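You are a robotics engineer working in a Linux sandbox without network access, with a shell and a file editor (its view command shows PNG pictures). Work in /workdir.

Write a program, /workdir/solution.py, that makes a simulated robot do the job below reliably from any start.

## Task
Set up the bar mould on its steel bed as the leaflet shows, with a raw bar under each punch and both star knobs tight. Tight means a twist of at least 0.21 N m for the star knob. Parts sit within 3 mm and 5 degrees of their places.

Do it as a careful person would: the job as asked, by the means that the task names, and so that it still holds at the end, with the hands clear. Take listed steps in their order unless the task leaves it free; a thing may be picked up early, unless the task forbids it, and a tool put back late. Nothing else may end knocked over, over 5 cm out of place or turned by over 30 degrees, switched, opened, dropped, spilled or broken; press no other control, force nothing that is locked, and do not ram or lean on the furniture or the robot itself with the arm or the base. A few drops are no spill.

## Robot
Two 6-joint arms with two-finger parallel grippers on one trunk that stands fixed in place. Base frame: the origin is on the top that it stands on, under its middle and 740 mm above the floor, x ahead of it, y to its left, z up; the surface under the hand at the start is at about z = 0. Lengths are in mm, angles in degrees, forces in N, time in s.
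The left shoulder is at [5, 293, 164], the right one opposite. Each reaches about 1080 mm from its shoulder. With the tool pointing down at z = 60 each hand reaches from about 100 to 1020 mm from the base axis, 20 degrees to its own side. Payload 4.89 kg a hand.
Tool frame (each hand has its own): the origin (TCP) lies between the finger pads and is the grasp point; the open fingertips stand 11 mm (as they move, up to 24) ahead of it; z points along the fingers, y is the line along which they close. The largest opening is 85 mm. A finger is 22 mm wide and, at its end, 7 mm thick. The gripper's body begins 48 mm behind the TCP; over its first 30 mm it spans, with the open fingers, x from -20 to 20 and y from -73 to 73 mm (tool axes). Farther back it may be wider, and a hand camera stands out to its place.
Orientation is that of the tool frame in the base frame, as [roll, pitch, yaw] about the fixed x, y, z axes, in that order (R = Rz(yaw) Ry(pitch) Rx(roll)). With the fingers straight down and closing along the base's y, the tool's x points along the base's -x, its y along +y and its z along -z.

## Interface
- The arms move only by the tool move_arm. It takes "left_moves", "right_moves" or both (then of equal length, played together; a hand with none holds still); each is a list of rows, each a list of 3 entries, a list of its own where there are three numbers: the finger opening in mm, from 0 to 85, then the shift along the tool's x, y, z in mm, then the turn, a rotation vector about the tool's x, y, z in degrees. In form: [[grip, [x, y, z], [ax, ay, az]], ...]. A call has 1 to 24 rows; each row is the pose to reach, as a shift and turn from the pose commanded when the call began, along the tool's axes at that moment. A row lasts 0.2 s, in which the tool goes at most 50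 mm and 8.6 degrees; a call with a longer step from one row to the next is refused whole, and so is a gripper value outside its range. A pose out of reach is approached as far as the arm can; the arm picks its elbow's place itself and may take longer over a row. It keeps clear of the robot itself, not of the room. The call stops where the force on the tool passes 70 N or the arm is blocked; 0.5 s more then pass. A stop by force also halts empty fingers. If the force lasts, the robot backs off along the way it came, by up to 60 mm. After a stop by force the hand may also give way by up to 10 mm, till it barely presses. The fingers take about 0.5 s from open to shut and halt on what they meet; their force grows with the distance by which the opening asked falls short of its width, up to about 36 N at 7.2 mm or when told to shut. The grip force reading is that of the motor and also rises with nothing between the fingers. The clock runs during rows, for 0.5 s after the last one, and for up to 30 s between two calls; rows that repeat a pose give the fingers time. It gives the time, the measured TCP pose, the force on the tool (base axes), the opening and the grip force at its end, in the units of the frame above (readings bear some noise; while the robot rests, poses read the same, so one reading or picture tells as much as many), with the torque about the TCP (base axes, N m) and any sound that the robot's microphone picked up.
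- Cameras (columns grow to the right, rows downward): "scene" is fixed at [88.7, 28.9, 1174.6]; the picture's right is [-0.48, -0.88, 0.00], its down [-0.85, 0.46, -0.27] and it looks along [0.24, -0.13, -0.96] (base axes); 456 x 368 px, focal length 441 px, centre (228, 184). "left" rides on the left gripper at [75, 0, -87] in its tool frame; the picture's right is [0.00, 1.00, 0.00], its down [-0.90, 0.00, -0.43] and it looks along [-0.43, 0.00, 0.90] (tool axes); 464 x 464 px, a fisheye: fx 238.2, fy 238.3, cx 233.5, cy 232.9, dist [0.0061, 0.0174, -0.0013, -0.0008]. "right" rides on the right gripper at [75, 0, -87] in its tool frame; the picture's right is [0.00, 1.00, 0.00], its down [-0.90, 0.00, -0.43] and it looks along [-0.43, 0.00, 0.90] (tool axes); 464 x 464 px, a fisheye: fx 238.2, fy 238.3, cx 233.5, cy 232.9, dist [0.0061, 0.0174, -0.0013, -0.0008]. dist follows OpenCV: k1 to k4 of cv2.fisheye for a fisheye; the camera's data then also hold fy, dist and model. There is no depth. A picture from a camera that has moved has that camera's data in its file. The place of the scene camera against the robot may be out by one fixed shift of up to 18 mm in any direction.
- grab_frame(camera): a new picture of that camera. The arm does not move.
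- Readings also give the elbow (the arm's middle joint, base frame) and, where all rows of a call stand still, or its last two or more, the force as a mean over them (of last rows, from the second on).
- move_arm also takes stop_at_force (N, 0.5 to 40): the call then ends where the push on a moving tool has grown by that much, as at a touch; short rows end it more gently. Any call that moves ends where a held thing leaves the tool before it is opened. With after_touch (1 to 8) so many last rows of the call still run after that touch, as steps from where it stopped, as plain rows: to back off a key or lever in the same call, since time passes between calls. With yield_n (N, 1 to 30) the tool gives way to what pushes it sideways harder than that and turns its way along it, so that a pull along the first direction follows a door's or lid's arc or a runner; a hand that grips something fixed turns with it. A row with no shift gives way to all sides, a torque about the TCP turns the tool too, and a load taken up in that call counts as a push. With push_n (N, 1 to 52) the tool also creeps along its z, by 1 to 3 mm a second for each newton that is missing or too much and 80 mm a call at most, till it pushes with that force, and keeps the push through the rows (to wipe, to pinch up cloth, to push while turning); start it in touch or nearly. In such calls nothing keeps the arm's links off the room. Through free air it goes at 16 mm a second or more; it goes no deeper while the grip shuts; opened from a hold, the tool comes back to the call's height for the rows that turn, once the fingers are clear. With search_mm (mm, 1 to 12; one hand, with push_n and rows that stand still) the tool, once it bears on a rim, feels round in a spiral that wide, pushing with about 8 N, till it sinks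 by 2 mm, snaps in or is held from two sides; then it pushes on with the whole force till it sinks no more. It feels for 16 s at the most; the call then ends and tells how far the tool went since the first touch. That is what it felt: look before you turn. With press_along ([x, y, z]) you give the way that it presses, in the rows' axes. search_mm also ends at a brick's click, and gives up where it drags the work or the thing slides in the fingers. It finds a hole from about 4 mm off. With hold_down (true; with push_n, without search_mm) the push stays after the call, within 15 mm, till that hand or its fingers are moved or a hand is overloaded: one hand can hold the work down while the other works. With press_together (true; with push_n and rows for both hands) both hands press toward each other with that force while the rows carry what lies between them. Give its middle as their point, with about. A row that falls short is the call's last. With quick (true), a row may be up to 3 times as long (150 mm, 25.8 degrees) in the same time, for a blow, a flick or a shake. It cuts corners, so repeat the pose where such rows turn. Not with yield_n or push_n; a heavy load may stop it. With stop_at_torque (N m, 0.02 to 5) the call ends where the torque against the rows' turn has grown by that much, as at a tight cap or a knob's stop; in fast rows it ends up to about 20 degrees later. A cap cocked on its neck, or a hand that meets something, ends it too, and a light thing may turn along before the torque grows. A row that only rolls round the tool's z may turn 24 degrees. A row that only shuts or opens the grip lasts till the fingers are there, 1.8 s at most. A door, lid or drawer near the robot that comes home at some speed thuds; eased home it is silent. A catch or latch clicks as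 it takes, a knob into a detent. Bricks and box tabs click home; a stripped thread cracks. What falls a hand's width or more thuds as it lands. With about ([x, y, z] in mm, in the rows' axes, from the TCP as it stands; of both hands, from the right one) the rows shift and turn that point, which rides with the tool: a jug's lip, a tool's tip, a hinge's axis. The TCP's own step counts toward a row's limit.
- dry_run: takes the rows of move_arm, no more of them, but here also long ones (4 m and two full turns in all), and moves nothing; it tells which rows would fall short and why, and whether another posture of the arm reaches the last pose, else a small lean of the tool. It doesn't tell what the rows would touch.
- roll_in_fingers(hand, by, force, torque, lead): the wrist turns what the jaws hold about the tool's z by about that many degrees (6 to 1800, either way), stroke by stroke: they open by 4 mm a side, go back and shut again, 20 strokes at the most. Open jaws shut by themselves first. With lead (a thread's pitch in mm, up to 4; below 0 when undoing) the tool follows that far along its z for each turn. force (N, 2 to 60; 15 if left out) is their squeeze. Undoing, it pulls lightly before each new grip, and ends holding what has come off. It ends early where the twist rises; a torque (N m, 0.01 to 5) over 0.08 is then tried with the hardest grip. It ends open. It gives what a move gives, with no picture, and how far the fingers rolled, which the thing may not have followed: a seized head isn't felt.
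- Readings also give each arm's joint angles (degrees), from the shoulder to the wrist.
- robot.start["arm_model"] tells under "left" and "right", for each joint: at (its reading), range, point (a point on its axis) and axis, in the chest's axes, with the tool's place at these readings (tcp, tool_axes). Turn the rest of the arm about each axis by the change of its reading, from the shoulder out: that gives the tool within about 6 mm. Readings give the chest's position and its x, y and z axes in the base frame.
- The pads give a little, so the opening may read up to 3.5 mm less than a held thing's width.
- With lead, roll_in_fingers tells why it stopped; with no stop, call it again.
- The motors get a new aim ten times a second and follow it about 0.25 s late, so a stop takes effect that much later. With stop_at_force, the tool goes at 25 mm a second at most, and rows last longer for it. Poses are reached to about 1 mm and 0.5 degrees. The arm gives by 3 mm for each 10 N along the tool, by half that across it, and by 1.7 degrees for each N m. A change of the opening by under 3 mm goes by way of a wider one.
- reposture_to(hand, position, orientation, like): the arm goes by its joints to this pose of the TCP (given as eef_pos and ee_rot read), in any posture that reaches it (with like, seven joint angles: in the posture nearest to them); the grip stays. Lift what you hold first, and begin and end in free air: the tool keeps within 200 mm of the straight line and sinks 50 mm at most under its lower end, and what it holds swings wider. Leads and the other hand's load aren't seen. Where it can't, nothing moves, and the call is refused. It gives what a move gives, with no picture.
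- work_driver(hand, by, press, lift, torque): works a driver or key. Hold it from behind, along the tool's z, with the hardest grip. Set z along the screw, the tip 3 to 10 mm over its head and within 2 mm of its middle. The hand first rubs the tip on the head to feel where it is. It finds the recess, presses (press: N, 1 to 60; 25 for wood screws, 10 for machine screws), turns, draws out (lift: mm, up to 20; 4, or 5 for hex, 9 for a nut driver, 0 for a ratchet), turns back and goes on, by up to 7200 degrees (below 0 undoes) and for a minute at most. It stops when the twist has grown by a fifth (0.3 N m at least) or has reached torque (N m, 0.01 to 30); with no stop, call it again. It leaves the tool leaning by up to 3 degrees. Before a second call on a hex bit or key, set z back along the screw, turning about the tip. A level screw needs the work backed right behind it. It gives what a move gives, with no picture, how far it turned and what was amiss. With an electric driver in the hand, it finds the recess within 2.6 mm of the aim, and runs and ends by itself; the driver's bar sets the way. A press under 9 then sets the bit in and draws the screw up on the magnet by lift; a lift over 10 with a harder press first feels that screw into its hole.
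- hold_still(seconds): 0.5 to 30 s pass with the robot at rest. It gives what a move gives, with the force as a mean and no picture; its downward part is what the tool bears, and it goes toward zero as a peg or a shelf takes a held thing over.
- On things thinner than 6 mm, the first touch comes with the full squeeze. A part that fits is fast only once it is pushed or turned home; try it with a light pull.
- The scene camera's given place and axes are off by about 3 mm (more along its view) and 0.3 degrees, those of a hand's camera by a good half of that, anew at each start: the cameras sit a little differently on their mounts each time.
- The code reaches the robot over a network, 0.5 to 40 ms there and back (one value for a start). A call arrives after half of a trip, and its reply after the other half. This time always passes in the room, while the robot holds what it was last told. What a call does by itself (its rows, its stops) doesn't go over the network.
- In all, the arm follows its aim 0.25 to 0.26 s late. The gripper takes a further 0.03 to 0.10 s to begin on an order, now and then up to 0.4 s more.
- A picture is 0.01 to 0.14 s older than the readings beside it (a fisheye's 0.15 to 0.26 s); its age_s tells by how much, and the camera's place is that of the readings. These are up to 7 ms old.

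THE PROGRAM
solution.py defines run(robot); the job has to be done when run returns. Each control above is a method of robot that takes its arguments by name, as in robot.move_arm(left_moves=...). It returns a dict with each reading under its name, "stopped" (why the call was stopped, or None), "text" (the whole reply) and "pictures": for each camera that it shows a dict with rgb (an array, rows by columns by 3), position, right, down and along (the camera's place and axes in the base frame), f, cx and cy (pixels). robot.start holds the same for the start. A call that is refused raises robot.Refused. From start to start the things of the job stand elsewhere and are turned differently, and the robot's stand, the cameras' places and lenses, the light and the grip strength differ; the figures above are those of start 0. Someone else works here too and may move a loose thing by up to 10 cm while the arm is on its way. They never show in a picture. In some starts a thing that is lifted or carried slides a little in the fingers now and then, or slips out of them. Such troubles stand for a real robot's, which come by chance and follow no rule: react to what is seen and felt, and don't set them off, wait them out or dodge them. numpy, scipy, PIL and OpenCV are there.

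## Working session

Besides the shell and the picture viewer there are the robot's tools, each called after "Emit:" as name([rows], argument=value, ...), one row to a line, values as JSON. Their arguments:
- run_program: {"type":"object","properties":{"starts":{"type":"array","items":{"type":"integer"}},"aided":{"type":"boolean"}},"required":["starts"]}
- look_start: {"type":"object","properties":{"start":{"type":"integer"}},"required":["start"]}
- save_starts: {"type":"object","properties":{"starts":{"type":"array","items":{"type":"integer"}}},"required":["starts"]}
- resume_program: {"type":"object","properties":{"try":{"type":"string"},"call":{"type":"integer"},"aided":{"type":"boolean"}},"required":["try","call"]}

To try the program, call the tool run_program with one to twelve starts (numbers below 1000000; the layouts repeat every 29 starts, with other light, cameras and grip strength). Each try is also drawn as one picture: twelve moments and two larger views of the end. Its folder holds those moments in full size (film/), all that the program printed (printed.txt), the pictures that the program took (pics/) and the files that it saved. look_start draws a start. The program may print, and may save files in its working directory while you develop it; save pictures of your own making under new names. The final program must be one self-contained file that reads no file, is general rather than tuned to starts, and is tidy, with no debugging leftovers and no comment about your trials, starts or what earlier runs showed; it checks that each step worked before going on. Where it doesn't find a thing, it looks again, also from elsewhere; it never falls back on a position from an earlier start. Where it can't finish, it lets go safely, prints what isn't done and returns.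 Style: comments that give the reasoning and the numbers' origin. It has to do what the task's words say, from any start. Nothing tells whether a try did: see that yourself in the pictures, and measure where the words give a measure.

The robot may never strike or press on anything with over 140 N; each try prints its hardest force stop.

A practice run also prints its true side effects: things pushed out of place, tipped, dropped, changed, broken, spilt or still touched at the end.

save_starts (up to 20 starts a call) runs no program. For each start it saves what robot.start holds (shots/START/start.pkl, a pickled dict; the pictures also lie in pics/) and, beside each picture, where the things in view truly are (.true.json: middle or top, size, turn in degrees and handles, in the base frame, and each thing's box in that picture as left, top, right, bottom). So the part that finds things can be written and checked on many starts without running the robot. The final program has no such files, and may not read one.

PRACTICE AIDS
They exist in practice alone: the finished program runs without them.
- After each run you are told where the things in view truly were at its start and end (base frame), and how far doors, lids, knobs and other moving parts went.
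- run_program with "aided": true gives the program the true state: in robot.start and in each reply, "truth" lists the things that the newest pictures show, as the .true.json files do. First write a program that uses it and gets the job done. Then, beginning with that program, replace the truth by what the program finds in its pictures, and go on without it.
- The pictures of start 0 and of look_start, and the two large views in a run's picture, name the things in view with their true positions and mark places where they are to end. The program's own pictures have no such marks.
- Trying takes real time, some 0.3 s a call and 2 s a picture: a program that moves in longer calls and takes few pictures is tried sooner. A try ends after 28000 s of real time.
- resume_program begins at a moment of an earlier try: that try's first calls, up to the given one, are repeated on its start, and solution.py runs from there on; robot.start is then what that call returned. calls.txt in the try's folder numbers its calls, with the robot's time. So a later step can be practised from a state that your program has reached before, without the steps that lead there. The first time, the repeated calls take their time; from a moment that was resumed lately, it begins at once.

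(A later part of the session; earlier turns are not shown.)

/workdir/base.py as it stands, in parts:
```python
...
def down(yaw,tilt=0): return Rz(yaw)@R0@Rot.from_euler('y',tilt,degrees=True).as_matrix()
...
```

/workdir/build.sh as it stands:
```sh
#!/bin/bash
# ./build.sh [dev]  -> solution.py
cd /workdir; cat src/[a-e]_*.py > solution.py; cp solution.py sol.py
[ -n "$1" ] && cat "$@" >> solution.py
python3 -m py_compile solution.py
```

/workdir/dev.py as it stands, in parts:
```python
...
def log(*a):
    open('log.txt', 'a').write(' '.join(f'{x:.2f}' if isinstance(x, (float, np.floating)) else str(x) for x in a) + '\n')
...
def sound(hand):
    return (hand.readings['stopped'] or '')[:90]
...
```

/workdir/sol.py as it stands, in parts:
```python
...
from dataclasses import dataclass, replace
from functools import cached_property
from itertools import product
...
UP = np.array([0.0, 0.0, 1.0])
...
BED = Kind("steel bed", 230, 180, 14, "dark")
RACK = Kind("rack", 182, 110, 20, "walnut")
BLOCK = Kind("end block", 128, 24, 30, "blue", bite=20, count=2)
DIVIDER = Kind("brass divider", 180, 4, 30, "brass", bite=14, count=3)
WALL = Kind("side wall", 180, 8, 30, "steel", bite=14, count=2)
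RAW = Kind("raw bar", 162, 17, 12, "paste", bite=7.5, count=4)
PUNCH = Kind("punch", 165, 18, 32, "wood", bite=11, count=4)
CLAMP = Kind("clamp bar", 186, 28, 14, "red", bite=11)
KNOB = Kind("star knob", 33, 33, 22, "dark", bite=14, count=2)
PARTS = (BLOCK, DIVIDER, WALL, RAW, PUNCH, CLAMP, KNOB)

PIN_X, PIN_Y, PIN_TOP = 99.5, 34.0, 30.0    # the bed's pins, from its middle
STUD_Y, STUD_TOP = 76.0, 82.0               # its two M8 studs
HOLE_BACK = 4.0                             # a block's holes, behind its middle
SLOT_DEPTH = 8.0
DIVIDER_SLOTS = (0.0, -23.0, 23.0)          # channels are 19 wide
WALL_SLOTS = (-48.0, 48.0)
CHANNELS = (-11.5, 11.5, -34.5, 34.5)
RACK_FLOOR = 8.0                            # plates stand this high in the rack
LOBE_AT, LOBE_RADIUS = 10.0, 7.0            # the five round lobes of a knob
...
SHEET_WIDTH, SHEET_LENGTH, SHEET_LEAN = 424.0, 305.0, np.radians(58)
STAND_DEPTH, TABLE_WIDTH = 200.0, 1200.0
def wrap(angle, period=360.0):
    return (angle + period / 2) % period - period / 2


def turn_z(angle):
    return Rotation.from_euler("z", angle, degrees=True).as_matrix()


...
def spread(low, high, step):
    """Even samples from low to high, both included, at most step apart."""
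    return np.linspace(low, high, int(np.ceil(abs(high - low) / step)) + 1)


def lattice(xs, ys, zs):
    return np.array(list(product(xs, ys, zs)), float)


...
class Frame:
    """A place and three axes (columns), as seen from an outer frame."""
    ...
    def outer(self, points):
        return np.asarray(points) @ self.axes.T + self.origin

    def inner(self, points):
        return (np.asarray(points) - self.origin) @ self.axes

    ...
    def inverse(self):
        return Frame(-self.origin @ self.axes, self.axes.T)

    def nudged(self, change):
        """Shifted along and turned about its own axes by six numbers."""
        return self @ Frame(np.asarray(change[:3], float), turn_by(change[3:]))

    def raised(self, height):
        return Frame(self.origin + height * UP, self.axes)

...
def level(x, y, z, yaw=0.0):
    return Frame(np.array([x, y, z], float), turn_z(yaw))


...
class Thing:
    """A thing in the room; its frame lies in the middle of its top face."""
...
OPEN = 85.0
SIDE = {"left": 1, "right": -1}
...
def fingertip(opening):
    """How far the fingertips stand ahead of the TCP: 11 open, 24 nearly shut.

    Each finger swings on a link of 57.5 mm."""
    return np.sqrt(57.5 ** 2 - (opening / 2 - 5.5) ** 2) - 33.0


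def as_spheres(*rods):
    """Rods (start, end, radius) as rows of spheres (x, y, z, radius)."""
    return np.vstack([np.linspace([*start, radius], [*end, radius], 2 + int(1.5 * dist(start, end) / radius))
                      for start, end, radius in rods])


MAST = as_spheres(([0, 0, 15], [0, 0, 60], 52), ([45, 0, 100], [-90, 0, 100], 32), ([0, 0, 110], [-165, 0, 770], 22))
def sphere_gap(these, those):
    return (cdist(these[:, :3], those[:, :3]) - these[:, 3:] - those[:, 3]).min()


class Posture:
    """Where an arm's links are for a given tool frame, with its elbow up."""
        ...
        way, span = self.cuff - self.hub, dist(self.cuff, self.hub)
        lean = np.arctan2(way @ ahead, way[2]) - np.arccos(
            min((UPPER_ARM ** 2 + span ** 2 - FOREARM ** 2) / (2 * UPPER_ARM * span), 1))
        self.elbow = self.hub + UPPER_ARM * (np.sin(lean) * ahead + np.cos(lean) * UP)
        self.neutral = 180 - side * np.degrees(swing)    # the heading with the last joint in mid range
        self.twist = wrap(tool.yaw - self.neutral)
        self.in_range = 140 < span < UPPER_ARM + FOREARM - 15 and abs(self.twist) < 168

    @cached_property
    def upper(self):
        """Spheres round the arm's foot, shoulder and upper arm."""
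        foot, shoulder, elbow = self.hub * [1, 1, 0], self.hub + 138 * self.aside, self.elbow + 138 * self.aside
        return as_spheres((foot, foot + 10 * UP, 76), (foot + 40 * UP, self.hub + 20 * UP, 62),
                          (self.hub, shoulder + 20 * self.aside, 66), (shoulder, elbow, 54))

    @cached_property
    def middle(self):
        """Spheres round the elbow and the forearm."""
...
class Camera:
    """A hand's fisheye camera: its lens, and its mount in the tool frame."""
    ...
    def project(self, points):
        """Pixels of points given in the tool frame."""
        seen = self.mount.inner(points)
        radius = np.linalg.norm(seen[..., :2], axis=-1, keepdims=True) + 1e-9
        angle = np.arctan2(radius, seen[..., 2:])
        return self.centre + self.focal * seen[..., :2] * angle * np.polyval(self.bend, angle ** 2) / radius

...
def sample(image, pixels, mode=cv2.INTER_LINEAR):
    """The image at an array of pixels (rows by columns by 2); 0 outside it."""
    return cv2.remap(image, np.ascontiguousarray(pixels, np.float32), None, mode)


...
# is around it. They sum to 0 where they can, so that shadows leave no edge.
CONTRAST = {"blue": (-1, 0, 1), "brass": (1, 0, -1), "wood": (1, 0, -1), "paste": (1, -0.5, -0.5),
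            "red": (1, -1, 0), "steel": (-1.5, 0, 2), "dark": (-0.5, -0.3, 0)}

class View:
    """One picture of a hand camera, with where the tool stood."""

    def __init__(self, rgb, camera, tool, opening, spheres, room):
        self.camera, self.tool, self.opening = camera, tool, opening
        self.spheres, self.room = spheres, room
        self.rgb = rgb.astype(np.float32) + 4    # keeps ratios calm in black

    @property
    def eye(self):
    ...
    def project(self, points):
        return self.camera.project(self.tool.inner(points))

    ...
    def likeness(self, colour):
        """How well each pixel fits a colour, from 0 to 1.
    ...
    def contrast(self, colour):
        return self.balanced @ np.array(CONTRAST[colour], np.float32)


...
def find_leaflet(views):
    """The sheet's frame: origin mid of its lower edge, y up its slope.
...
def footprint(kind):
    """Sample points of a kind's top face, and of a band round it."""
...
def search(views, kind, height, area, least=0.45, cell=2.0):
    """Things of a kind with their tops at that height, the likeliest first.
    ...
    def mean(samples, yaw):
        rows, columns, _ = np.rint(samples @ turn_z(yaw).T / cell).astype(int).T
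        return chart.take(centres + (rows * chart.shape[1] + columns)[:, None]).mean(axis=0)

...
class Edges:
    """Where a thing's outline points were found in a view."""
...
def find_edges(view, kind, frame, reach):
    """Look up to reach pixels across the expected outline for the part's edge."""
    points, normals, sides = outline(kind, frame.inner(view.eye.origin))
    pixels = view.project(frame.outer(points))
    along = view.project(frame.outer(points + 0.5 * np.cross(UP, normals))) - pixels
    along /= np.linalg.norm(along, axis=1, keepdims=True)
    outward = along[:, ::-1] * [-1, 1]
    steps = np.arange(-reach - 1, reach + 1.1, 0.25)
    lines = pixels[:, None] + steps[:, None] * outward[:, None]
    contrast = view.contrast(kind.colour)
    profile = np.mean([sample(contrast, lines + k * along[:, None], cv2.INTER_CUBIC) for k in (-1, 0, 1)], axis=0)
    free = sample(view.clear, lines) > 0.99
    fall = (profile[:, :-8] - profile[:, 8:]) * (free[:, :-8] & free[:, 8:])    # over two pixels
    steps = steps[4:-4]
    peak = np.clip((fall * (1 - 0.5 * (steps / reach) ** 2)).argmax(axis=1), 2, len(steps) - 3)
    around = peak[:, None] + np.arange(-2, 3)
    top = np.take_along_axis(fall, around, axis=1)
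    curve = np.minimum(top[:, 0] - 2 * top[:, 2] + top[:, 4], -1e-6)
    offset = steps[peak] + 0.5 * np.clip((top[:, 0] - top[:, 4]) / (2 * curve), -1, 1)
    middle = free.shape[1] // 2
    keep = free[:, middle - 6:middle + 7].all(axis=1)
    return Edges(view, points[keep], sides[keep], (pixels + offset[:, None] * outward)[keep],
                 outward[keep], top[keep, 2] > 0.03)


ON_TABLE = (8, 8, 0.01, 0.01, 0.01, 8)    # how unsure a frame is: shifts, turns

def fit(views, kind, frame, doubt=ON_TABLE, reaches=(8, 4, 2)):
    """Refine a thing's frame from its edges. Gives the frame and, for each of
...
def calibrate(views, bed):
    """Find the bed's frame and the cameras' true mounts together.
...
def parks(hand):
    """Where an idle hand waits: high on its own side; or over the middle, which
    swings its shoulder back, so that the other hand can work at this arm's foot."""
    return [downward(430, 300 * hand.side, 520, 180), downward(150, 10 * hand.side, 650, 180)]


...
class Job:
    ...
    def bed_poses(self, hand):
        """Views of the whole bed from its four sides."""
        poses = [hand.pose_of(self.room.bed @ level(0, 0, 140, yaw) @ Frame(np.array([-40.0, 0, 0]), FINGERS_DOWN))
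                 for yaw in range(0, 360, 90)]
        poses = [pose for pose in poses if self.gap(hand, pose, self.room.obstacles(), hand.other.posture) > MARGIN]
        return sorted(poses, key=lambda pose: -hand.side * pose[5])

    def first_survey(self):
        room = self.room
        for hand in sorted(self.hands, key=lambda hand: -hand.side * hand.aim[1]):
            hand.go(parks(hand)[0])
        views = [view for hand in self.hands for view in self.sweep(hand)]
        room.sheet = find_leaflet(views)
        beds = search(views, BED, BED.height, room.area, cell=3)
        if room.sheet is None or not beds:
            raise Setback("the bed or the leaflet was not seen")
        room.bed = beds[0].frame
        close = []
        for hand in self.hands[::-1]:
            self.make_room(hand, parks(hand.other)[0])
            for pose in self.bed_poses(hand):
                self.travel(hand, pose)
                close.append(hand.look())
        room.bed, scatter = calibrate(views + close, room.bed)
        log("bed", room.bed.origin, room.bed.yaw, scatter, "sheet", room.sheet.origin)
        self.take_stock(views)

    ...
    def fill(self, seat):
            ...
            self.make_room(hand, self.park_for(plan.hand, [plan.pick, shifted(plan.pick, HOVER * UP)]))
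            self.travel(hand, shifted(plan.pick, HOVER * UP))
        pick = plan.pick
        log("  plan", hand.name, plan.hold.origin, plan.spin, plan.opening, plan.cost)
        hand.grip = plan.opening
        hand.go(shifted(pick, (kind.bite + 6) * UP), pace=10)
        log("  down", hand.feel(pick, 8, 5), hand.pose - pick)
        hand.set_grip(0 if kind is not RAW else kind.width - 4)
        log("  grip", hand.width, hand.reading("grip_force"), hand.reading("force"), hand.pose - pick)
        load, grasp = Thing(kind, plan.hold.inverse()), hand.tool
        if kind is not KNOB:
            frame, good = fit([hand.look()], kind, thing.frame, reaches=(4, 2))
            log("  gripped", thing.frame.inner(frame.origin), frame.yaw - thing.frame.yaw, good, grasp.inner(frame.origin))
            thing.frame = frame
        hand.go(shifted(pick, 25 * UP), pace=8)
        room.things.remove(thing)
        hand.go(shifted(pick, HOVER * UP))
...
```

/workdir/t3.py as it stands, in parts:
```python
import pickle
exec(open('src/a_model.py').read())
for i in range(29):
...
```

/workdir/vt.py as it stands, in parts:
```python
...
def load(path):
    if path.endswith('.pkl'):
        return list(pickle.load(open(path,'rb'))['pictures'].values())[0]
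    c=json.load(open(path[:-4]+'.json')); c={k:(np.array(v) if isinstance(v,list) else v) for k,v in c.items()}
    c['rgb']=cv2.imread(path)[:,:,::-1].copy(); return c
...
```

View /workdir/v/m.png

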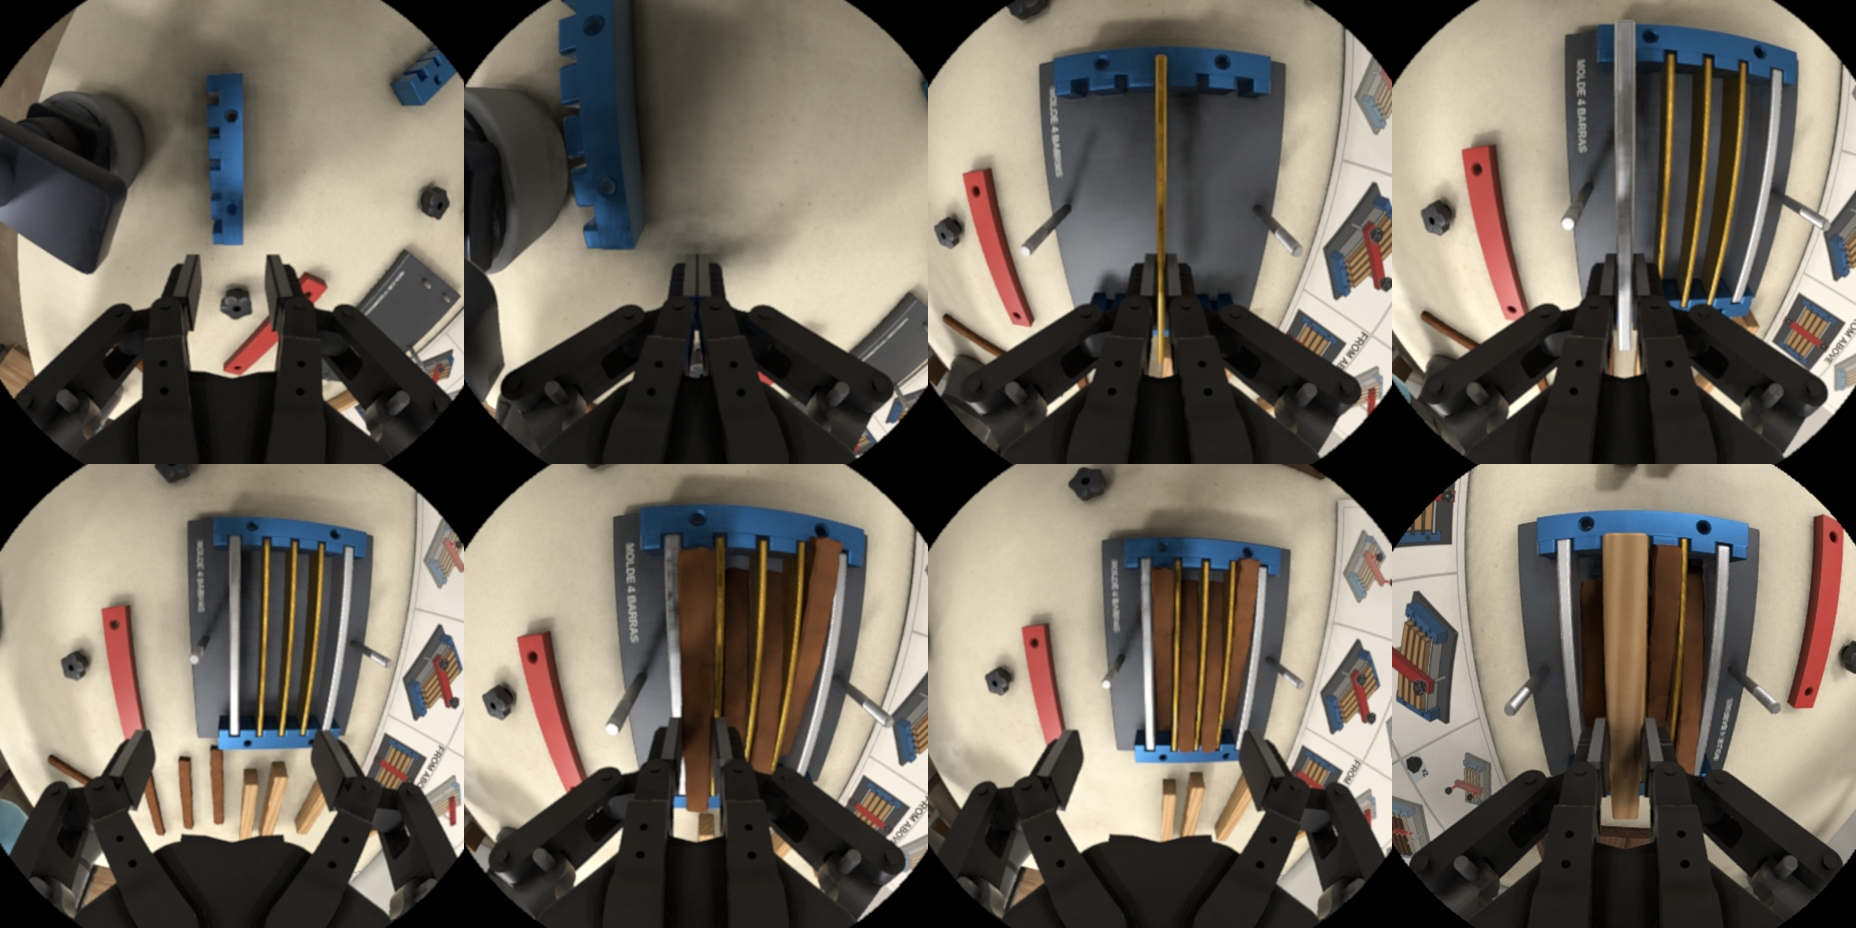

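```bash
cd /workdir && python3 - <<'E'
s=open('src/a_model.py').read()
s=s.replace('''PARTS = (BLOCK, DIVIDER, WALL, RAW, PUNCH, CLAMP, KNOB)
''','''PARTS = (BLOCK, DIVIDER, WALL, RAW, PUNCH, CLAMP, KNOB)
# The shape that a long part shows when it has fallen on its side.
FALLEN = {kind: replace(kind, width=kind.height, height=kind.width, bite=min(kind.width - 0.8, 11))
          for kind in PARTS if kind is not KNOB}
''')
open('src/a_model.py','w').write(s)

s=open('src/b_vision.py').read()
old=s[s.index("CONTRAST = {"):s.index("class View")]
s=s.replace(old,'''# Of two sets the lesser counts: steel is bluer than the table, paler than a block.
CONTRAST = {"blue": [(-1, 0, 1)], "brass": [(1, 0, -1)], "wood": [(1, 0, -1)], "paste": [(1, -0.5, -0.5)],
            "red": [(1, -1, 0)], "steel": [(-1.5, 0, 2), (2.4, 0, -1)], "dark": [(-0.5, -0.3, 0)]}


''')
s=s.replace("return self.balanced @ np.array(CONTRAST[colour], np.float32)","return (self.balanced @ np.array(CONTRAST[colour], np.float32).T).min(axis=2)")
s=s.replace('''    return Edges(view,''','''    if kind is BED:    # the end blocks stand on its edges and hide them
        keep &= sample(view.likeness("blue"), lines).max(axis=1) < 0.5
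    return Edges(view,''')
s=s.replace('''ON_TABLE = (''','''def end_miss(view, kind, frame):
    """By how many pixels a long part's ends miss their expected places."""
    edges = find_edges(view, kind, frame, 8)
    misses = np.where(edges.sharp, edges.misses(frame), 8)
    return max((abs(np.median(misses[edges.sides == end])) for end in (0, 2) if end in edges.sides), default=0)


def lobe_turn(view, frame):
    """The knob's frame, turned so that its x points at a lobe."""
    angles = np.radians(np.arange(0, 360, 5))
    ring = np.column_stack([np.cos(angles), np.sin(angles), 0 * angles])
    dark = view.at(view.contrast("dark"), frame.outer(15.7 * ring - 3 * UP))
    return frame @ level(0, 0, 0, np.degrees(np.angle(dark @ np.exp(5j * angles))) / 5)


def slot_side(view, frame):
    """The block's frame, turned so that its y points to the slotted side."""
    gaps = np.vstack([lattice(np.r_[DIVIDER_SLOTS, WALL_SLOTS], (6, 8, 10), [0]),
                      lattice((-PIN_Y - 1, 1 - PIN_Y, PIN_Y - 1, PIN_Y + 1), (-HOLE_BACK - 1, 1 - HOLE_BACK), [0])])
    both = [frame, frame @ level(0, 0, 0, 180)]
    return min(both, key=lambda side: view.at(view.contrast("blue"), side.outer(gaps)).mean())


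def coverage(view, kind, frame):
    """How much of a part's top, where it is in view, has the part's colour."""
    line = lattice(spread(4 - kind.length / 2, kind.length / 2 - 4, 4), [0], [0])
    points = frame.outer(footprint(kind)[0] if kind is KNOB else line)
    clear = view.at(view.clear, points)
    return clear @ view.at(view.likeness(kind.colour), points) / (clear.sum() + 1)


ON_TABLE = (''')
s=s.replace('''    @cached_property
    def clear(self):''','''    def at(self, image, points):
        """An image's values where these points of the room show in it."""
        return sample(image, self.project(points)[None])[0]

    @cached_property
    def clear(self):''')
s=s.replace('''        self.rgb = rgb.astype(np.float32) + 4    # keeps ratios calm in black
''','''        self.rgb = rgb.astype(np.float32) + 4    # keeps ratios calm in black
        self.likeness = cache(self.likeness)
''')
open('src/b_vision.py','w').write(s)
s=open('src/a_model.py').read().replace("import cached_property","import cache, cached_property"); open('src/a_model.py','w').write(s)
E
cat > src/c_motion.py <<'E'
# ------------------------------------------------------------ the workplace

MARGIN = 15.0     # kept free round an arm and its load on their way
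LOOSE_TOP = 40.0  # no loose part stands higher


def gripper_boxes(opening):
    """The hand as boxes in the tool frame: (x from, to, |y| from, to, z from, to)."""
    gap, tip = opening / 2, fingertip(opening)
    return np.array([
        (-11, 11, -99, gap + 7, tip - 6, tip),               # fingertips
        (-11, 11, -99, gap + 13, tip - 40, tip - 6),         # fingers
        (-14, 14, -99, gap + 36, tip - 58, tip - 40),        # knuckles
        (-20, 20, -99, gap + 16, tip - 58, tip - 38),        # inner links
        (-20, 20, -99, min(gap + 55, 75), -100, tip - 58),   # outer links
        (-42, 42, -99, 42, -200, -70),                       # body
        (40, 100, -99, 20, -130, -72)])                      # camera


def part_box(kind):
    return np.array([(-kind.length / 2, kind.length / 2, -99, kind.width / 2, -kind.height, 0)])


def box_gap(points, boxes):
    """The least distance (up to 30) of any point from any box; below 0 inside one."""
    points = np.column_stack([points[:, 0], abs(points[:, 1]), points[:, 2]])
    low, high = boxes[:, ::2], boxes[:, 1::2]
    points = points[((points > low.min(axis=0) - 30) & (points < high.max(axis=0) + 30)).all(axis=1)]
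    beyond = np.maximum(low - points[:, None], points[:, None] - high)
    return (np.linalg.norm(np.maximum(beyond, 0), axis=2) + np.minimum(beyond.max(axis=2), 0)).min(initial=30)


@cache
def top_face(kind):
    points = lattice(spread(-kind.length / 2, kind.length / 2, 6), spread(-kind.width / 2, kind.width / 2, 6), [0])
    if kind is KNOB:
        points *= np.minimum(1, (LOBE_AT + LOBE_RADIUS) / (np.linalg.norm(points, axis=1, keepdims=True) + 1e-6))
    return points


@dataclass(eq=False)
class Seat:
    """A part's place in the mould: its frame, seen from the bed's."""
    kind: Kind
    frame: Frame
    travel: float        # how far it sinks after it meets pins, slots or studs
    drop: float = 0.0    # the last of that way, where the fingers can't follow
    filled: bool = False


def mould_seats():
    """The seats in the leaflet's order. Plates go in from the middle outward,
    so that the fingers have a neighbour on one side only."""
    plate, bar = WALL.height, RAW.height
    punch = bar + PUNCH.height
    clamp = punch + CLAMP.height
    pin, stud = PIN_TOP - BED.height, STUD_TOP - BED.height
    return ([Seat(BLOCK, level(s * (PIN_X - HOLE_BACK), 0, BLOCK.height, s * 90), pin) for s in (1, -1)]
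            + [Seat(DIVIDER, level(0, y, plate), plate) for y in DIVIDER_SLOTS]
            + [Seat(WALL, level(0, y, plate), plate) for y in WALL_SLOTS]
            + [Seat(RAW, level(0, y, bar), plate, plate - bar + RAW.bite + 1) for y in CHANNELS]
            + [Seat(PUNCH, level(0, y, punch), plate - bar, PUNCH.bite + 1.5) for y in CHANNELS]
            + [Seat(CLAMP, level(0, 0, clamp, 90), stud - punch)]
            + [Seat(KNOB, level(0, s * STUD_Y, clamp + KNOB.height), stud - clamp) for s in (1, -1)])


STUD_POINTS = lattice((-4, 4), (-STUD_Y - 4, 4 - STUD_Y, STUD_Y - 4, STUD_Y + 4), spread(0, STUD_TOP - BED.height, 5))
MAST_POINTS = np.vstack([lattice(spread(0, 66, 11), (-25, -8, 8, 25), (90, 113)),    # its bracket and its foot
                         *(lattice([50], [0], spread(0, 90, 15)) @ turn_z(angle) for angle in range(0, 360, 15))])
SHEET_POINTS = lattice(spread(-SHEET_WIDTH / 2 - 6, SHEET_WIDTH / 2 + 6, 12), spread(0, SHEET_LENGTH + 6, 12), [4])


class Room:
    """What is known of the table and the things on it."""

    def __init__(self):
        self.sheet = self.bed = None
        self.things = []     # the rack and the parts that are not fitted yet
        self.seats = mould_seats()

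    @property
    def area(self):
        """The table's top; the leaflet stands in the middle of its far edge."""
        if self.sheet is None:
            return -60, 480, -480, 480
        x, y, _ = self.sheet.origin
        return -60, x + STAND_DEPTH - 10, y - TABLE_WIDTH / 2 + 30, y + TABLE_WIDTH / 2 - 30

    def on_table(self, points):
        x, y = points[..., 0], points[..., 1]
        near, far, right, left = self.area
        inside = (x > near) & (x < far - 15) & (y > right + 25) & (y < left - 25)
        if self.sheet is None:
            return inside
        return inside & ((x < self.sheet.origin[0] - 8) | (abs(y - self.sheet.origin[1]) > SHEET_WIDTH / 2 + 8))

    def empty_seats(self, kind):
        return [seat for seat in self.seats if seat.kind is kind and not seat.filled]

    def obstacles(self, but=None):
        """Points on everything that a hand coming from above could meet."""
        things = [thing for thing in self.things if thing is not but] + [Thing(BED, self.bed)]
        things += [Thing(seat.kind, self.bed @ seat.frame) for seat in self.seats if seat.filled]
        return np.vstack([*(thing.frame.outer(top_face(thing.kind)) for thing in things),
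                          self.bed.outer(STUD_POINTS), self.sheet.outer(SHEET_POINTS), MAST_POINTS])

    def arm_gap(self, posture):
        """How far an arm stays from the walls behind and left of the table, the
        leaflet, the mast and its own foot. The robot guards the last two itself,
        so their allowances only foretell what dry_run will accept."""
        if not posture.in_range:
            return -np.inf
        _, far, _, left = self.area
        spheres = np.vstack([posture.middle, posture.lower])
        walls = (np.array([far + 10, left + 25]) - spheres[:, :2] - spheres[:, 3:]).min()
        links = spheres[spheres[:, 3] > 35]    # the gripper has its own, finer model
        leaflet = (cdist(links[:, :3], self.sheet.outer(SHEET_POINTS[::2])) - links[:, 3:]).min()
        return min(walls, leaflet + 5, sphere_gap(links, MAST) + 25, sphere_gap(posture.lower, posture.upper) - 15)


# ------------------------------------------------------------------- moving

class Setback(Exception):
    """A step did not work; it may be tried again after a fresh look."""


FINGERS_DOWN = Frame(np.zeros(3), np.diag([1.0, -1.0, -1.0]))


def downward(x, y, z, heading, pitch=0.0, roll=0.0):
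    """A pose (place, roll, pitch, yaw) with the fingers down. The heading is
    that of the tool's x, the side on which its camera stands."""
    return np.array([x, y, z, 180.0 + roll, pitch, heading])


def pose_frame(pose):
    return Frame(np.array(pose[:3], float), Rotation.from_euler("xyz", pose[3:], degrees=True).as_matrix())


def at_least(pose, z):
    return np.r_[pose[:2], max(z, pose[2]), pose[3:]]


def shifted(pose, shift):
    return np.r_[pose[:3] + shift, pose[3:]]


def leg_length(start, end):
    """A way's length; a degree counts as the 2 mm that it swings a held bar's end."""
    return max(dist(start[:3], end[:3]), 2 * np.abs(end[3:] - start[3:]).max())


class Hand:
    """One arm. Rows count from the commanded pose, which is kept in aim."""

    def __init__(self, name, robot, readings, room):
        self.name, self.side, self.other = name, SIDE[name], None
        self.robot, self.readings, self.room = robot, readings, room
        self.aim = downward(0, 0, 0, 180)
        self.aim, self.aim_samples, self.grip = self.pose, 1, OPEN
        self.load = None    # the Thing in the fingers, its frame seen from the tool
        self.camera = Camera(robot.start["pictures"][name], self.tool)
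        # It waits high on its own side; or over the middle, which swings its
        # shoulder back, so that the other hand can work at this arm's foot.
        self.parks = [downward(430, 300 * self.side, 520, 180), downward(150, 10 * self.side, 650, 180)]

    def reading(self, key):
        return np.array(self.readings[f"{self.name}_{key}"], float)

    @property
    def pose(self):
        angles = self.aim[3:] + wrap(self.reading("ee_rot") - self.aim[3:])
        return np.r_[self.reading("eef_pos"), angles]

    @property
    def tool(self):
        return pose_frame(self.pose)

    @property
    def width(self):
        return min(float(self.reading("width")), OPEN)

    @property
    def posture(self):
        return Posture(self.side, self.tool)

    @property
    def holds(self):
        """Whether the opening is that of the load; the pads give up to 3.5 mm."""
        width = self.load.kind.width
        return max(width - 3.5, width / 2) < self.width < width + 2.5

    def pose_of(self, tool):
        """A tool frame as a pose, with the heading that the wrist can reach."""
        roll, pitch, _ = Rotation.from_matrix(tool.axes).as_euler("xyz", degrees=True)
        posture = Posture(self.side, tool)
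        return np.r_[tool.origin, roll % 360, pitch, posture.neutral + posture.twist]

    def look(self):
        rgb = self.robot.grab_frame(camera=self.name)["pictures"][self.name]["rgb"]
        robot = np.vstack([MAST, self.posture.upper, self.other.posture.spheres])
        return View(rgb, self.camera, self.tool, self.width, robot, self.room)

    # ---- rows

    def rows(self, poses):
        start, rows, turn = pose_frame(self.aim).inverse(), [], np.zeros(3)
        for pose in poses:
            step = start @ pose_frame(pose)
            short = Rotation.from_matrix(step.axes).as_rotvec(degrees=True)
            long = short * (1 - 360 / max(np.linalg.norm(short), 1e-6))    # past half a turn
            turn = min(short, long, key=lambda way: np.linalg.norm(way - turn))
            rows.append([float(self.grip), step.origin.tolist(), turn.tolist()])
        return {self.name + "_moves": rows}

    def can_follow(self, poses):
        halves = [half for pair in zip([self.aim, *poses], poses) for half in (np.mean(pair, axis=0), pair[1])]
        return "would fall short" not in self.robot.dry_run(**self.rows(halves))["text"]

    def note(self, reply, aim=None):
        """Take in a reply. Without an aim the call chose its own end."""
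        self.readings.update(reply)
        if aim is not None:
            self.aim = np.array(aim, float)
        if aim is None or reply["stopped"] or np.abs(self.pose - self.aim).max() > 12:
            self.aim, self.aim_samples = self.pose, 0
        return reply

    def play(self, poses, **options):
        """One call of move_arm; gives the reason if it was stopped."""
        reply = self.robot.move_arm(**self.rows(poses), **options)
        self.note(reply, None if "push_n" in options else poses[-1])
        if self.load and not self.holds:
            raise Setback(f"the {self.load.kind.name} slipped out of the fingers")
        return reply["stopped"]

    def go(self, *waypoints, pace=30.0):
        """Through free air, easing in and out; pace is the mean step of a row."""
        for goal in waypoints:
            legs = 2
            while legs > 1:
                way = goal - self.aim
                count = int(max(np.linalg.norm(way[:3]) / pace, np.abs(way[3:]).sum() / 5.5)) + 1
                legs = -(-count // 22)
                shares = np.linspace(0, 1, -(-count // legs) + 1)[1:]
                poses = [self.aim + way / legs * s * s * (3 - 2 * s) for s in shares]
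                stop = self.play(poses + poses[-1:])
                miss = self.pose - poses[-1]
                if stop and not self.load and "left the tool" in stop:
                    legs = 2    # late news of a loss that is known: go on
                elif stop or np.abs(miss).max() > 5:
                    self.aim = self.pose
                    raise Setback(f"the {self.name} arm was held up ({stop or 'out of reach'})")
                else:    # the arm ends about 0.4 mm off at random: the mean of many ends is its aim
                    self.aim_samples += 1
                    self.aim = self.aim + miss / min(self.aim_samples, 10)

    def line_up(self, goal):
        """Go to a pose and take out a sideways miss; the arm ignores less than 0.5 mm."""
        self.go(goal, pace=8)
        for _ in range(3):
            miss = self.pose - goal
            if np.hypot(*miss[:2]) < 0.6 and abs(miss[5]) < 0.3:
                break
            self.go(self.aim - 0.8 * miss * [1, 1, 0, 0, 0, 1])

    def feel(self, shift, force, step=3.0):
        """Creep by a shift; tells whether a touch of that force stopped it."""
        count = int(min(np.linalg.norm(shift) / step + 1, 24))
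        return bool(self.play(np.linspace(self.aim, shifted(self.aim, shift), count + 1)[1:], stop_at_force=force))

    def rise(self, height):
        self.go(shifted(self.aim, height * UP), pace=15)

    def set_grip(self, opening):
        if opening != self.grip:
            self.grip = opening
            self.play([self.aim] * 3)

    def let_go(self):
        """Open just enough, for there are neighbours close by."""
        opening, self.load = self.load.kind.width + 6, None
        self.set_grip(opening)

    # ---- finding a way

    def gap(self, pose, obstacles, other):
        """The room left round the arm, its hand and its load in a pose."""
        tool = pose_frame(pose)
        posture = Posture(self.side, tool)
        gap = min(self.room.arm_gap(posture), sphere_gap(posture.spheres, other.spheres),
                  box_gap(tool.inner(obstacles), gripper_boxes(self.width)))
        if self.load:
            held, box = tool @ self.load.frame, part_box(self.load.kind)
            spine = as_spheres((*held.outer(lattice(box[0, :2], [0], [box[0, 4] / 2])), 15))
            gap = min(gap, box_gap(held.inner(obstacles), box),
                      sphere_gap(spine, np.vstack([posture.upper, other.spheres])) + 10)
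        return gap

    def route(self, goal, then=()):
        """The shortest of some simple ways to a pose that keeps clear of everything."""
        start, obstacles, other = self.aim, self.room.obstacles(), self.other.posture
        at_start, at_goal = (self.gap(pose, obstacles, other) for pose in (start, goal))
        if at_goal < 1:
            return None
        needed, top = min(MARGIN, at_start - 2, 0.8 * at_goal), max(start[2], goal[2])
        ways = [[goal]] + [[at_least(start, z), at_least(goal, z), goal] for z in (top, top + 25, top + 60)]
        for x, y, z in product((220, 330, 440), range(-300, 301, 100), (115, 160, 340)):
            for headings in ([(start[5] + goal[5]) / 2], [start[5], goal[5]]):
                stops = [downward(x, y, z, heading) for heading in headings]
                ways += [[*stops, goal], [at_least(start, z), *stops, at_least(goal, z), goal]]
        ways = [[b for a, b in zip([start, *way], way) if leg_length(a, b) > 0.1] or [goal] for way in ways]
        refusals = 0
        for way in sorted(ways, key=lambda way: sum(map(leg_length, [start, *way], way)) + 100 * len(way)):
            poses = np.vstack([np.linspace(a, b, int(leg_length(a, b) / 12) + 2) for a, b in zip([start, *way], way)])
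            scattered = (pose for first in (4, 0, 2, 6, 1, 3, 5, 7) for pose in poses[first::8])    # fails sooner
            if all(self.gap(pose, obstacles, other) > needed for pose in scattered):
                if self.can_follow([*way, *then]):
                    return way
                refusals += 1
                if refusals == 3 or (then and self.can_follow(way)):
                    break
        return None

    def travel(self, goal):
        if leg_length(self.aim, goal) > 3:
            way = self.route(goal)
            if way is None:
                log("   no way", self.aim, goal, [self.gap(p, self.room.obstacles(), self.other.posture) for p in (self.aim, goal)])
                raise Setback(f"there is no free way for the {self.name} arm")
            self.go(*way)

    def make_room(self, *poses):
        """Park the other arm clear of this one in those poses; tells whether it could."""
        other = self.other
        for park in other.parks:
            parked = Posture(other.side, pose_frame(park)).spheres
            if all(sphere_gap(Posture(self.side, pose_frame(pose)).spheres, parked) > MARGIN for pose in poses):
                if leg_length(other.aim, park) > 10:
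                    if other.route(park) is None:
                        self.travel(self.parks[0])
                    other.travel(park)
                return True
        return False


E
cat > src/d_job.py <<'E'
# ----------------------------------------------------------- choosing grips

HOVER = 75.0    # from here the hand's camera has a whole part in view


@dataclass
class Grip:
    """One way to take hold of a thing."""
    hand: Hand
    thing: Thing
    hold: Frame    # the tool, seen from the part
    opening: float
    cost: float

    def pose(self, above=0.0):
        return self.hand.pose_of(self.thing.frame @ self.hold.raised(above))


def seatings(hand, hold, seat, obstacles):
    """The tool frames, seen from the bed, that bring a part so held into its seat,
    each after its cost. All parts but the blocks fit more than one way round."""
    kind, bed = seat.kind, hand.room.bed
    if kind is KNOB and hold.axes[2, 2] > -0.995:
        return    # it has to turn about the tool's z
    for spin in {KNOB: range(0, 360, 30), BLOCK: [0]}.get(kind, (0, 180)):
        tool = seat.frame @ level(0, 0, 0, spin) @ hold
        lowest = (bed @ tool).raised(seat.drop)
        gap = box_gap(lowest.inner(obstacles), gripper_boxes(kind.width + 6))
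        posture = Posture(hand.side, lowest)
        if gap > 0.1 and all(hand.room.arm_gap(p) > MARGIN for p in (posture, Posture(hand.side, lowest.raised(60)))):
            yield 4 / max(gap, 1) + abs(posture.twist) / (60 if kind is KNOB else 200), tool


def grips(hands, thing, seat, tilts, depths=(1.0,)):
    """The ways to grip a thing with room for the fingers and the arm."""
    kind, room = thing.kind, hands[0].room
    obstacles = room.obstacles(but=thing)
    # Off the middle a part may pivot, but its near end must show well to the camera;
    # a fallen one is taken near an end, which leaves the middle to the other hand.
    best_offset = -15 if kind is seat.kind else -60
    offsets = [d for d in range(-75, 76, 15) if abs(d) < kind.length / 2 - 3]
    for heading, offset, tilt, depth in product(range(0, 360, 36 if kind is KNOB else 180), offsets, tilts, depths):
        tips = [offset, 0, 11 * np.sin(np.radians(abs(tilt))) - depth * kind.bite]
        hold = level(0, 0, 0, heading).nudged([*tips, 0, tilt, 0]) @ FINGERS_DOWN.raised(fingertip(kind.width))
        tool, hover = thing.frame @ hold, thing.frame @ hold.raised(HOVER)
        gap, play = max((min(box_gap(tool.inner(obstacles), gripper_boxes(kind.width + 2 * play)), play), play)
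                        for play in (6, 4, 3, 2, 1.5))
        opening = kind.width + 2 * play
        above = min(box_gap((thing.frame @ hold.raised(z)).inner(obstacles), gripper_boxes(opening))
                    for z in (HOVER / 2, HOVER))
        if gap < 0.3 or above < 3:
            continue
        for hand in hands:
            if min(room.arm_gap(Posture(hand.side, frame)) for frame in (tool, hover)) < MARGIN:
                continue
            pose = hand.pose_of(tool)
            cost = (abs(offset - best_offset) / 15 + abs(tilt) / 8 + 10 * (1 - depth) + 8 / gap + 20 / above
                    + max(0, -hand.side * pose[1]) / 60)
            if kind is seat.kind:    # a hold that doesn't suit the seat means putting the part down again
                cost += min((effort + abs(hand.pose_of(room.bed @ put)[5] - pose[5]) / 120
                             for effort, put in seatings(hand, hold, seat, obstacles)), default=40)
            yield Grip(hand, thing, hold, opening, cost)


def by_cost(candidates):
    return sorted(candidates, key=lambda grip: grip.cost)


# ------------------------------------------------------------------ the job

TIGHT = 0.21     # the task's twist for a knob
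PITCH = 1.25     # of an M8 thread


class Job:
    def __init__(self, robot):
        self.robot, self.room, readings = robot, Room(), dict(robot.start)
        self.hands = [Hand(name, robot, readings, self.room) for name in SIDE]
        self.hands[0].other, self.hands[1].other = self.hands[::-1]

    # ---- finding things

    def sweep(self, hand):
        """Views of the hand's half of the table, all from above the leaflet's top.
        The arm's links stay within the width of its foot, and so off any wall."""
        views = []
        for x, y, z, pitch in ((570, 290, 310, 0), (480, 80, 310, 0), (290, 120, 270, -30), (370, 300, 300, -20)):
            hand.go(downward(x, y * hand.side, z, 180, pitch))
            views.append(hand.look())
        hand.go(hand.parks[0])
        return views

    def circle_bed(self, hand):
        """Views of the whole bed from its four sides."""
        poses = [hand.pose_of(self.room.bed @ level(0, 0, 140, yaw) @ level(-40, 0, 0) @ FINGERS_DOWN)
                 for yaw in range(0, 360, 90)]
        views = []
        hand.make_room(*poses)
        for pose in sorted(poses, key=lambda pose: -hand.side * pose[5]):
            if way := hand.route(pose):
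                hand.go(*way)
                views.append(hand.look())
        return views

    def first_survey(self):
        room = self.room
        for hand in sorted(self.hands, key=lambda hand: -hand.side * hand.aim[1]):
            hand.go(hand.parks[0])
        views = [view for hand in self.hands for view in self.sweep(hand)]
        room.sheet = find_leaflet(views)
        beds = search(views, BED, BED.height, room.area, cell=3)
        if room.sheet is None or not beds:
            raise Setback("the bed or the leaflet was not seen")
        room.bed = beds[0].frame
        close = [view for hand in self.hands[::-1] for view in self.circle_bed(hand)]
        room.bed, scatter = calibrate(views + close, room.bed)
        log("bed", room.bed.origin, room.bed.yaw, scatter, "sheet", room.sheet.origin)
        self.take_stock(views)

    def survey(self):
        for hand in sorted(self.hands, key=lambda hand: hand.aim[2]):
            hand.travel(hand.parks[0])
            hand.set_grip(OPEN)
        self.take_stock([view for hand in self.hands for view in self.sweep(hand)])

    def take_stock(self, views):
        room = self.room
        room.things = search(views, RACK, RACK.height, room.area, least=0.3)[:1]
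        for kind in PARTS:
            lies = [(kind, 0)] + [(kind, RACK_FLOOR)] * (kind in (DIVIDER, WALL)) + [(FALLEN.get(kind), 0)] * (kind in FALLEN)
            found = [thing for shape, floor in lies if room.empty_seats(kind)
                     for thing in search(views, shape, floor + shape.height, room.area)
                     if (abs(room.bed.inner(thing.frame.origin)[:2]) > (BED.length / 2, BED.width / 2)).any()]
            kept = []
            for thing in sorted(found, key=lambda thing: -thing.score):
                if all(dist(thing.frame.origin[:2], other.frame.origin[:2]) > 25 for other in kept):
                    kept.append(thing)
            log("stock", kind.name, [(*t.frame.origin.astype(int).tolist(), round(t.frame.yaw), round(t.score, 2)) for t in kept])
            room.things += kept[:len(room.empty_seats(kind))]

    def sight(self, hand, thing, doubt=ON_TABLE):
        """Measure a thing's frame afresh, from where the hand is."""
        view, kind = hand.look(), thing.kind
        frame, good = fit([view], kind, lobe_turn(view, thing.frame) if kind is KNOB else thing.frame, doubt, (12, 4, 2))
        if kind is KNOB:
            frame, good = fit([view], kind, lobe_turn(view, frame), doubt)
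        log("  sight", kind.name, frame.origin, frame.yaw, good, "moved", thing.frame.inner(frame.origin), coverage(view, kind, frame))
        if np.nanmean([*good, 0.6]) < 0.6 or np.nanmax([*good[::2], 0]) < 0.5:
            raise Setback(f"the {kind.name} is not where it was seen")
        thing.frame = slot_side(view, frame) if kind is BLOCK else frame

    def check_bed(self, hand, view):
        """Make sure that the bed is where it was; else find it again."""
        room = self.room
        frame, good = fit([view], BED, room.bed, reaches=(4, 2))
        log("  bed", room.bed.inner(frame.origin), frame.yaw - room.bed.yaw, good)
        if dist(frame.origin, room.bed.origin) < 1.5 and np.nanmean([*good, 0.5]) >= 0.5:
            return True
        log("  BED MOVED?")
        return True

    # ---- taking and giving

    def approach(self, things, seat, near=None):
        """Bring a hand over one of the things, ready for the best grip that it can reach."""
        def change(grip):
            return 3 * (grip.hand is not near.hand) + leg_length(grip.pose(HOVER), near.hand.aim) / 100 if near else 0

        candidates = []
        for tilts, depths, limit in (([0], [1], 15), ((-15, 15, -30, 30), [1], 30), ((0, -20, 20, -40), (0.7, 0.4), np.inf)):
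            candidates += [replace(grip, cost=grip.cost + change(grip))
                           for thing in things for grip in grips(self.hands, thing, seat, tilts, depths)]
            for grip in by_cost(grip for grip in candidates if grip.cost < limit)[:25]:
                hand, hover = grip.hand, grip.pose(HOVER)
                grip.cost = np.inf
                if hand.make_room(hover, grip.pose()):
                    hand.set_grip(grip.opening)
                    if way := hand.route(hover, then=[grip.pose()]):
                        if near and change(grip) < 0.6:
                            return grip, True
                        hand.go(*way)
                        return grip, False
        raise Setback(f"no {seat.kind.name} was found within reach")

    def take(self, seat):
        """Pick up a part for this seat; gives the hand that holds it."""
        things = [thing for thing in self.room.things if thing.kind.name == seat.kind.name]
        grip, ready = self.approach([thing for thing in things if thing.kind is not seat.kind] or things, seat)
        for _ in range(4):    # the close look can show that another grip is needed
            self.sight(grip.hand, grip.thing)
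            grip, ready = self.approach([grip.thing], seat, near=grip)
            if ready:
                self.close_on(grip)
                self.room.things.remove(grip.thing)
                grip.hand.go(shifted(grip.hand.aim, HOVER * UP), pace=12)
                return grip.hand
        raise Setback(f"no steady grip was found on the {seat.kind.name}")

    def close_on(self, grip, doubt=ON_TABLE):
        hand, thing, kind = grip.hand, grip.thing, grip.thing.kind
        log("  grip", hand.name, grip.hold.origin, grip.pose(), grip.opening, hand.readings["clock"])
        clear = kind.bite + 4 + max(LOOSE_TOP - thing.frame.origin[2], 0)
        hand.line_up(grip.pose(clear))
        if hand.feel(grip.pose()[:3] - grip.pose(clear)[:3], 7, step=5) and dist(hand.pose[:3], grip.pose()[:3]) > 2.5:
            raise Setback(f"the fingers met something beside the {kind.name}")
        hand.set_grip(kind.width - 4.5 if kind.name == RAW.name else 0.0)    # paste gets half the squeeze
        log("  closed", hand.width, hand.reading("grip_force"), hand.pose - grip.pose())
        # The pads centre the part and turn it their way; its place along them is measured.
        if kind is not KNOB:
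            expected = thing.frame = hand.tool @ grip.hold.inverse() @ level(
                *(grip.hold.origin - thing.frame.inner(hand.tool.origin)) * [1, 0, 1])
            thing.frame, good = fit([hand.look()], kind, expected, (8, 1, 0.01, 0.01, 0.01, 1))
            log("  held", expected.inner(thing.frame.origin), wrap(thing.frame.yaw - expected.yaw), good)
            if np.nanmax([*good[::2], 0]) < 0.5:
                raise Setback(f"the {kind.name} is not where it was seen")
        place = thing.frame.inner(hand.tool.origin)
        place -= grip.hold.axes[:, 1] * (grip.hold.axes[:, 1] @ place)
        hand.load = Thing(kind, Frame(place, grip.hold.axes).inverse())
        if not hand.holds:
            hand.load = None
            raise Setback(f"the fingers missed the {kind.name}")

    def hand_over(self, giver, seat):
        """Right a part that lay on its side: the hands meet at a right angle."""
        taker, kind = giver.other, seat.kind
        pose = downward(400, 0, 260, 180, roll=45 * giver.side)
        giver.make_room(pose)
        giver.travel(pose)
        middle = giver.tool @ giver.load.frame @ level(0, 0, -kind.width / 2)
        top = max((middle.nudged([0, 0, 0, roll, 0, 0]) for roll in (-90, 90)), key=lambda frame: frame.axes[2, 2])
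        thing = Thing(kind, top @ level(0, 0, kind.height / 2))
        for _ in range(2):
            for grip in by_cost(grips([taker], thing, seat, [0])):
                taker.set_grip(grip.opening)
                if abs(grip.pose()[0] - pose[0]) > 44 and (way := taker.route(grip.pose(HOVER), then=[grip.pose()])):
                    break
            else:
                raise Setback(f"the {taker.name} hand can't take the {kind.name} over")
            taker.go(*way)
            self.sight(taker, thing, (8, 4, 0.01, 0.01, 0.01, 8))
        self.close_on(grip)
        giver.let_go()
        giver.go(shifted(giver.aim, -HOVER * giver.tool.axes[:, 2]), pace=12)
        return taker

    def put_down(self, hand):
        """Stand what the hand holds on the nearest free patch of the table."""
        room, kind = self.room, hand.load.kind
        obstacles = room.obstacles()
        spots = [level(x, y, kind.height, yaw) for x, y, yaw in
                 product(range(180, 661, 30), range(-360, 361, 30), range(0, 360, 90))]
        poses = [hand.pose_of(spot @ hand.load.frame.inverse()) for spot in spots if room.on_table(spot.origin)
                 and not (abs(spot.inner(obstacles)[:, :2]) < (kind.length / 2 + 20, kind.width / 2 + 35)).all(axis=1).any()]
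        poses = [pose for pose in poses if all(
            room.arm_gap(Posture(hand.side, pose_frame(p))) > 2 * MARGIN for p in (pose, downward(*pose[:2], 110, 180)))]
        for pose in sorted(poses, key=lambda pose: leg_length(hand.aim, pose))[:12]:
            above = shifted(pose, (LOOSE_TOP + 15) * UP)
            if hand.make_room(pose, above) and (way := hand.route(above, then=[pose])):
                hand.go(*way)
                hand.feel(-(LOOSE_TOP + 18) * UP, 6, step=4)
                log("  put down", pose, hand.pose - pose)
                if hand.pose[2] < pose[2] + 10:
                    room.things.append(Thing(kind, hand.tool @ hand.load.frame))
                    hand.let_go()
                hand.rise(HOVER)
                if not hand.load:
                    return
        raise Setback(f"there is no free place for the {kind.name}")

    # ---- fitting

    def insert(self, hand, seat):
        """Bring the held part into its seat as far as the fingers can go."""
        kind, room = seat.kind, self.room
        ways = [(cost + abs(hand.pose_of(room.bed @ tool)[5] - hand.aim[5]) / 120, tool)
                for cost, tool in seatings(hand, hand.load.frame.inverse().raised(1), seat, room.obstacles())]
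        if not ways:
            raise Setback(f"the {kind.name} needs another grip")
        home = hand.pose_of(room.bed @ min(ways, key=lambda way: way[0])[1].raised(-1))
        above = shifted(home, (seat.travel + 18) * UP)
        hand.make_room(home, above, hand.aim)
        hand.travel(above)
        view = hand.look()
        self.check_bed(hand, view)
        if kind is not KNOB:
            log("  end miss", end_miss(view, kind, hand.tool @ hand.load.frame), hand.width)
            if end_miss(view, kind, hand.tool @ hand.load.frame) > 2.5:
                raise Setback(f"the {kind.name} slid in the fingers")
        hand.line_up(shifted(home, (seat.travel + 5) * UP))
        log("  lined", hand.pose - home)
        hand.feel((seat.drop - seat.travel - (5 if seat.drop else 7)) * UP, 7, step=2.5)
        log("  insert", hand.pose - home, hand.reading("force"), hand.reading("moment"), bool(hand.readings["stopped"]))
        if kind is KNOB:
            return self.tighten(hand, home)
        if hand.pose[2] - home[2] > seat.drop + 2:
            hand.play([hand.aim] * 6, push_n=10, search_mm=3)
            log("  SEARCH", hand.pose - home, hand.reading("force"), hand.reading("moment"), sound(hand))
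        if hand.pose[2] - home[2] > seat.drop + 2:
            raise Setback(f"the {kind.name} did not go in")
        hand.let_go()

    def tighten(self, hand, home):
        hand.load = None
        for _ in range(6):
            reply = hand.note(self.robot.roll_in_fingers(hand=hand.name, by=1800, lead=PITCH, torque=0.35))
            log("  roll", hand.pose - home, reply["stopped"], hand.width, hand.reading("moment"))
            if reply["stopped"] or "twist" in reply["text"]:
                break
        hand.grip = hand.width

    def fingertips_at(self, hand, frame):
        """The pose that puts the shut fingers on a frame's origin, along its x."""
        poses = [hand.pose_of(frame @ level(0, 0, fingertip(0), yaw) @ FINGERS_DOWN) for yaw in (0, 180)]
        return min(poses, key=lambda pose: abs(pose[5] - hand.aim[5]) + 360 * (abs(Posture(hand.side, pose_frame(pose)).twist) > 155))

    def lies_deep(self, hand, seat):
        """Feel with shut fingers whether both ends of a part are down. Over a raw
        bar the thin fingertips reach only 4 mm into the channel."""
        top = self.room.bed @ seat.frame.raised(max(WALL.height - 4 - seat.frame.origin[2], 0))
        hand.set_grip(0.0)
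        heights = []
        for end in (-1, 1):
            pose = self.fingertips_at(hand, top @ level(end * min(seat.kind.length / 2 - 15, 52), 0, 0))
            hand.travel(shifted(pose, 28 * UP))
            hand.feel(-(28 if seat.kind is RAW else 32) * UP, 7, step=4)
            heights.append(hand.pose[2] - pose[2])
            hand.go(shifted(pose, 28 * UP))
        log("  probe", np.array(heights))
        return -2.5 < min(heights) and max(heights) < 2

    def shows(self, hand, seat):
        """Look from above whether a seat has its part."""
        frame = self.room.bed @ seat.frame
        hand.travel(downward(*(frame.origin - 20 * turn_z(hand.aim[5])[:, 0])[:2], 165, hand.aim[5]))
        hand.set_grip(OPEN)
        share = coverage(hand.look(), seat.kind, frame)
        log("  shows", share)
        return share > 0.3

    def fill(self, seat):
        hand = self.take(seat)
        if hand.load.kind is not seat.kind:
            hand = self.hand_over(hand, seat)
        self.insert(hand, seat)
        hand.rise(seat.kind.bite + 20)
        if seat.drop and not self.lies_deep(hand, seat):
            raise Setback(f"the {seat.kind.name} did not sink into its channel")
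        if not self.shows(hand, seat):
            raise Setback(f"the {seat.kind.name} is not in its place")
        seat.filled = True

    def free_hands(self):
        for hand in self.hands:
            if hand.load and not hand.holds:
                hand.load = None
            if not hand.load and hand.width > hand.grip + 1.5:
                hand.set_grip(hand.width + 6)
            if hand.aim[2] < 140:
                hand.go(at_least(hand.aim, min(hand.aim[2] + 50, 140)), pace=12)
        for hand in self.hands:
            if hand.load:
                self.put_down(hand)


def run(robot):
    job = Job(robot)
    job.first_survey()
    for seat in job.room.seats:
        for _ in range(4):
            try:
                log("SEAT", seat.kind.name, seat.frame.origin)
                job.fill(seat)
                break
            except Setback as setback:
                log("SETBACK", setback)
                job.free_hands()
                job.survey()
        else:
            return
    for hand in job.hands:
        hand.travel(hand.parks[0])
E
./build.sh dev.py; python3 -c "
from sol import *
print(pose_frame(downward(0,0,0,180,roll=45)).axes.round(2))
h=level(0,0,0,180).nudged([0,0,0,0,20,0])@FINGERS_DOWN.raised(24); print(h.origin, Rotation.from_matrix(h.axes).as_euler('xyz',degrees=True))"; python3 -m pyflakes sol.py | grep -v "'log'"
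```

```text
[[-1.    0.   -0.  ]
 [ 0.    0.71 -0.71]
 [ 0.   -0.71 -0.71]]
[-8.20848344e+00  1.00524930e-15  2.25526229e+01] [180.  20. 180.]
python3.13: No module named pyflakes
```

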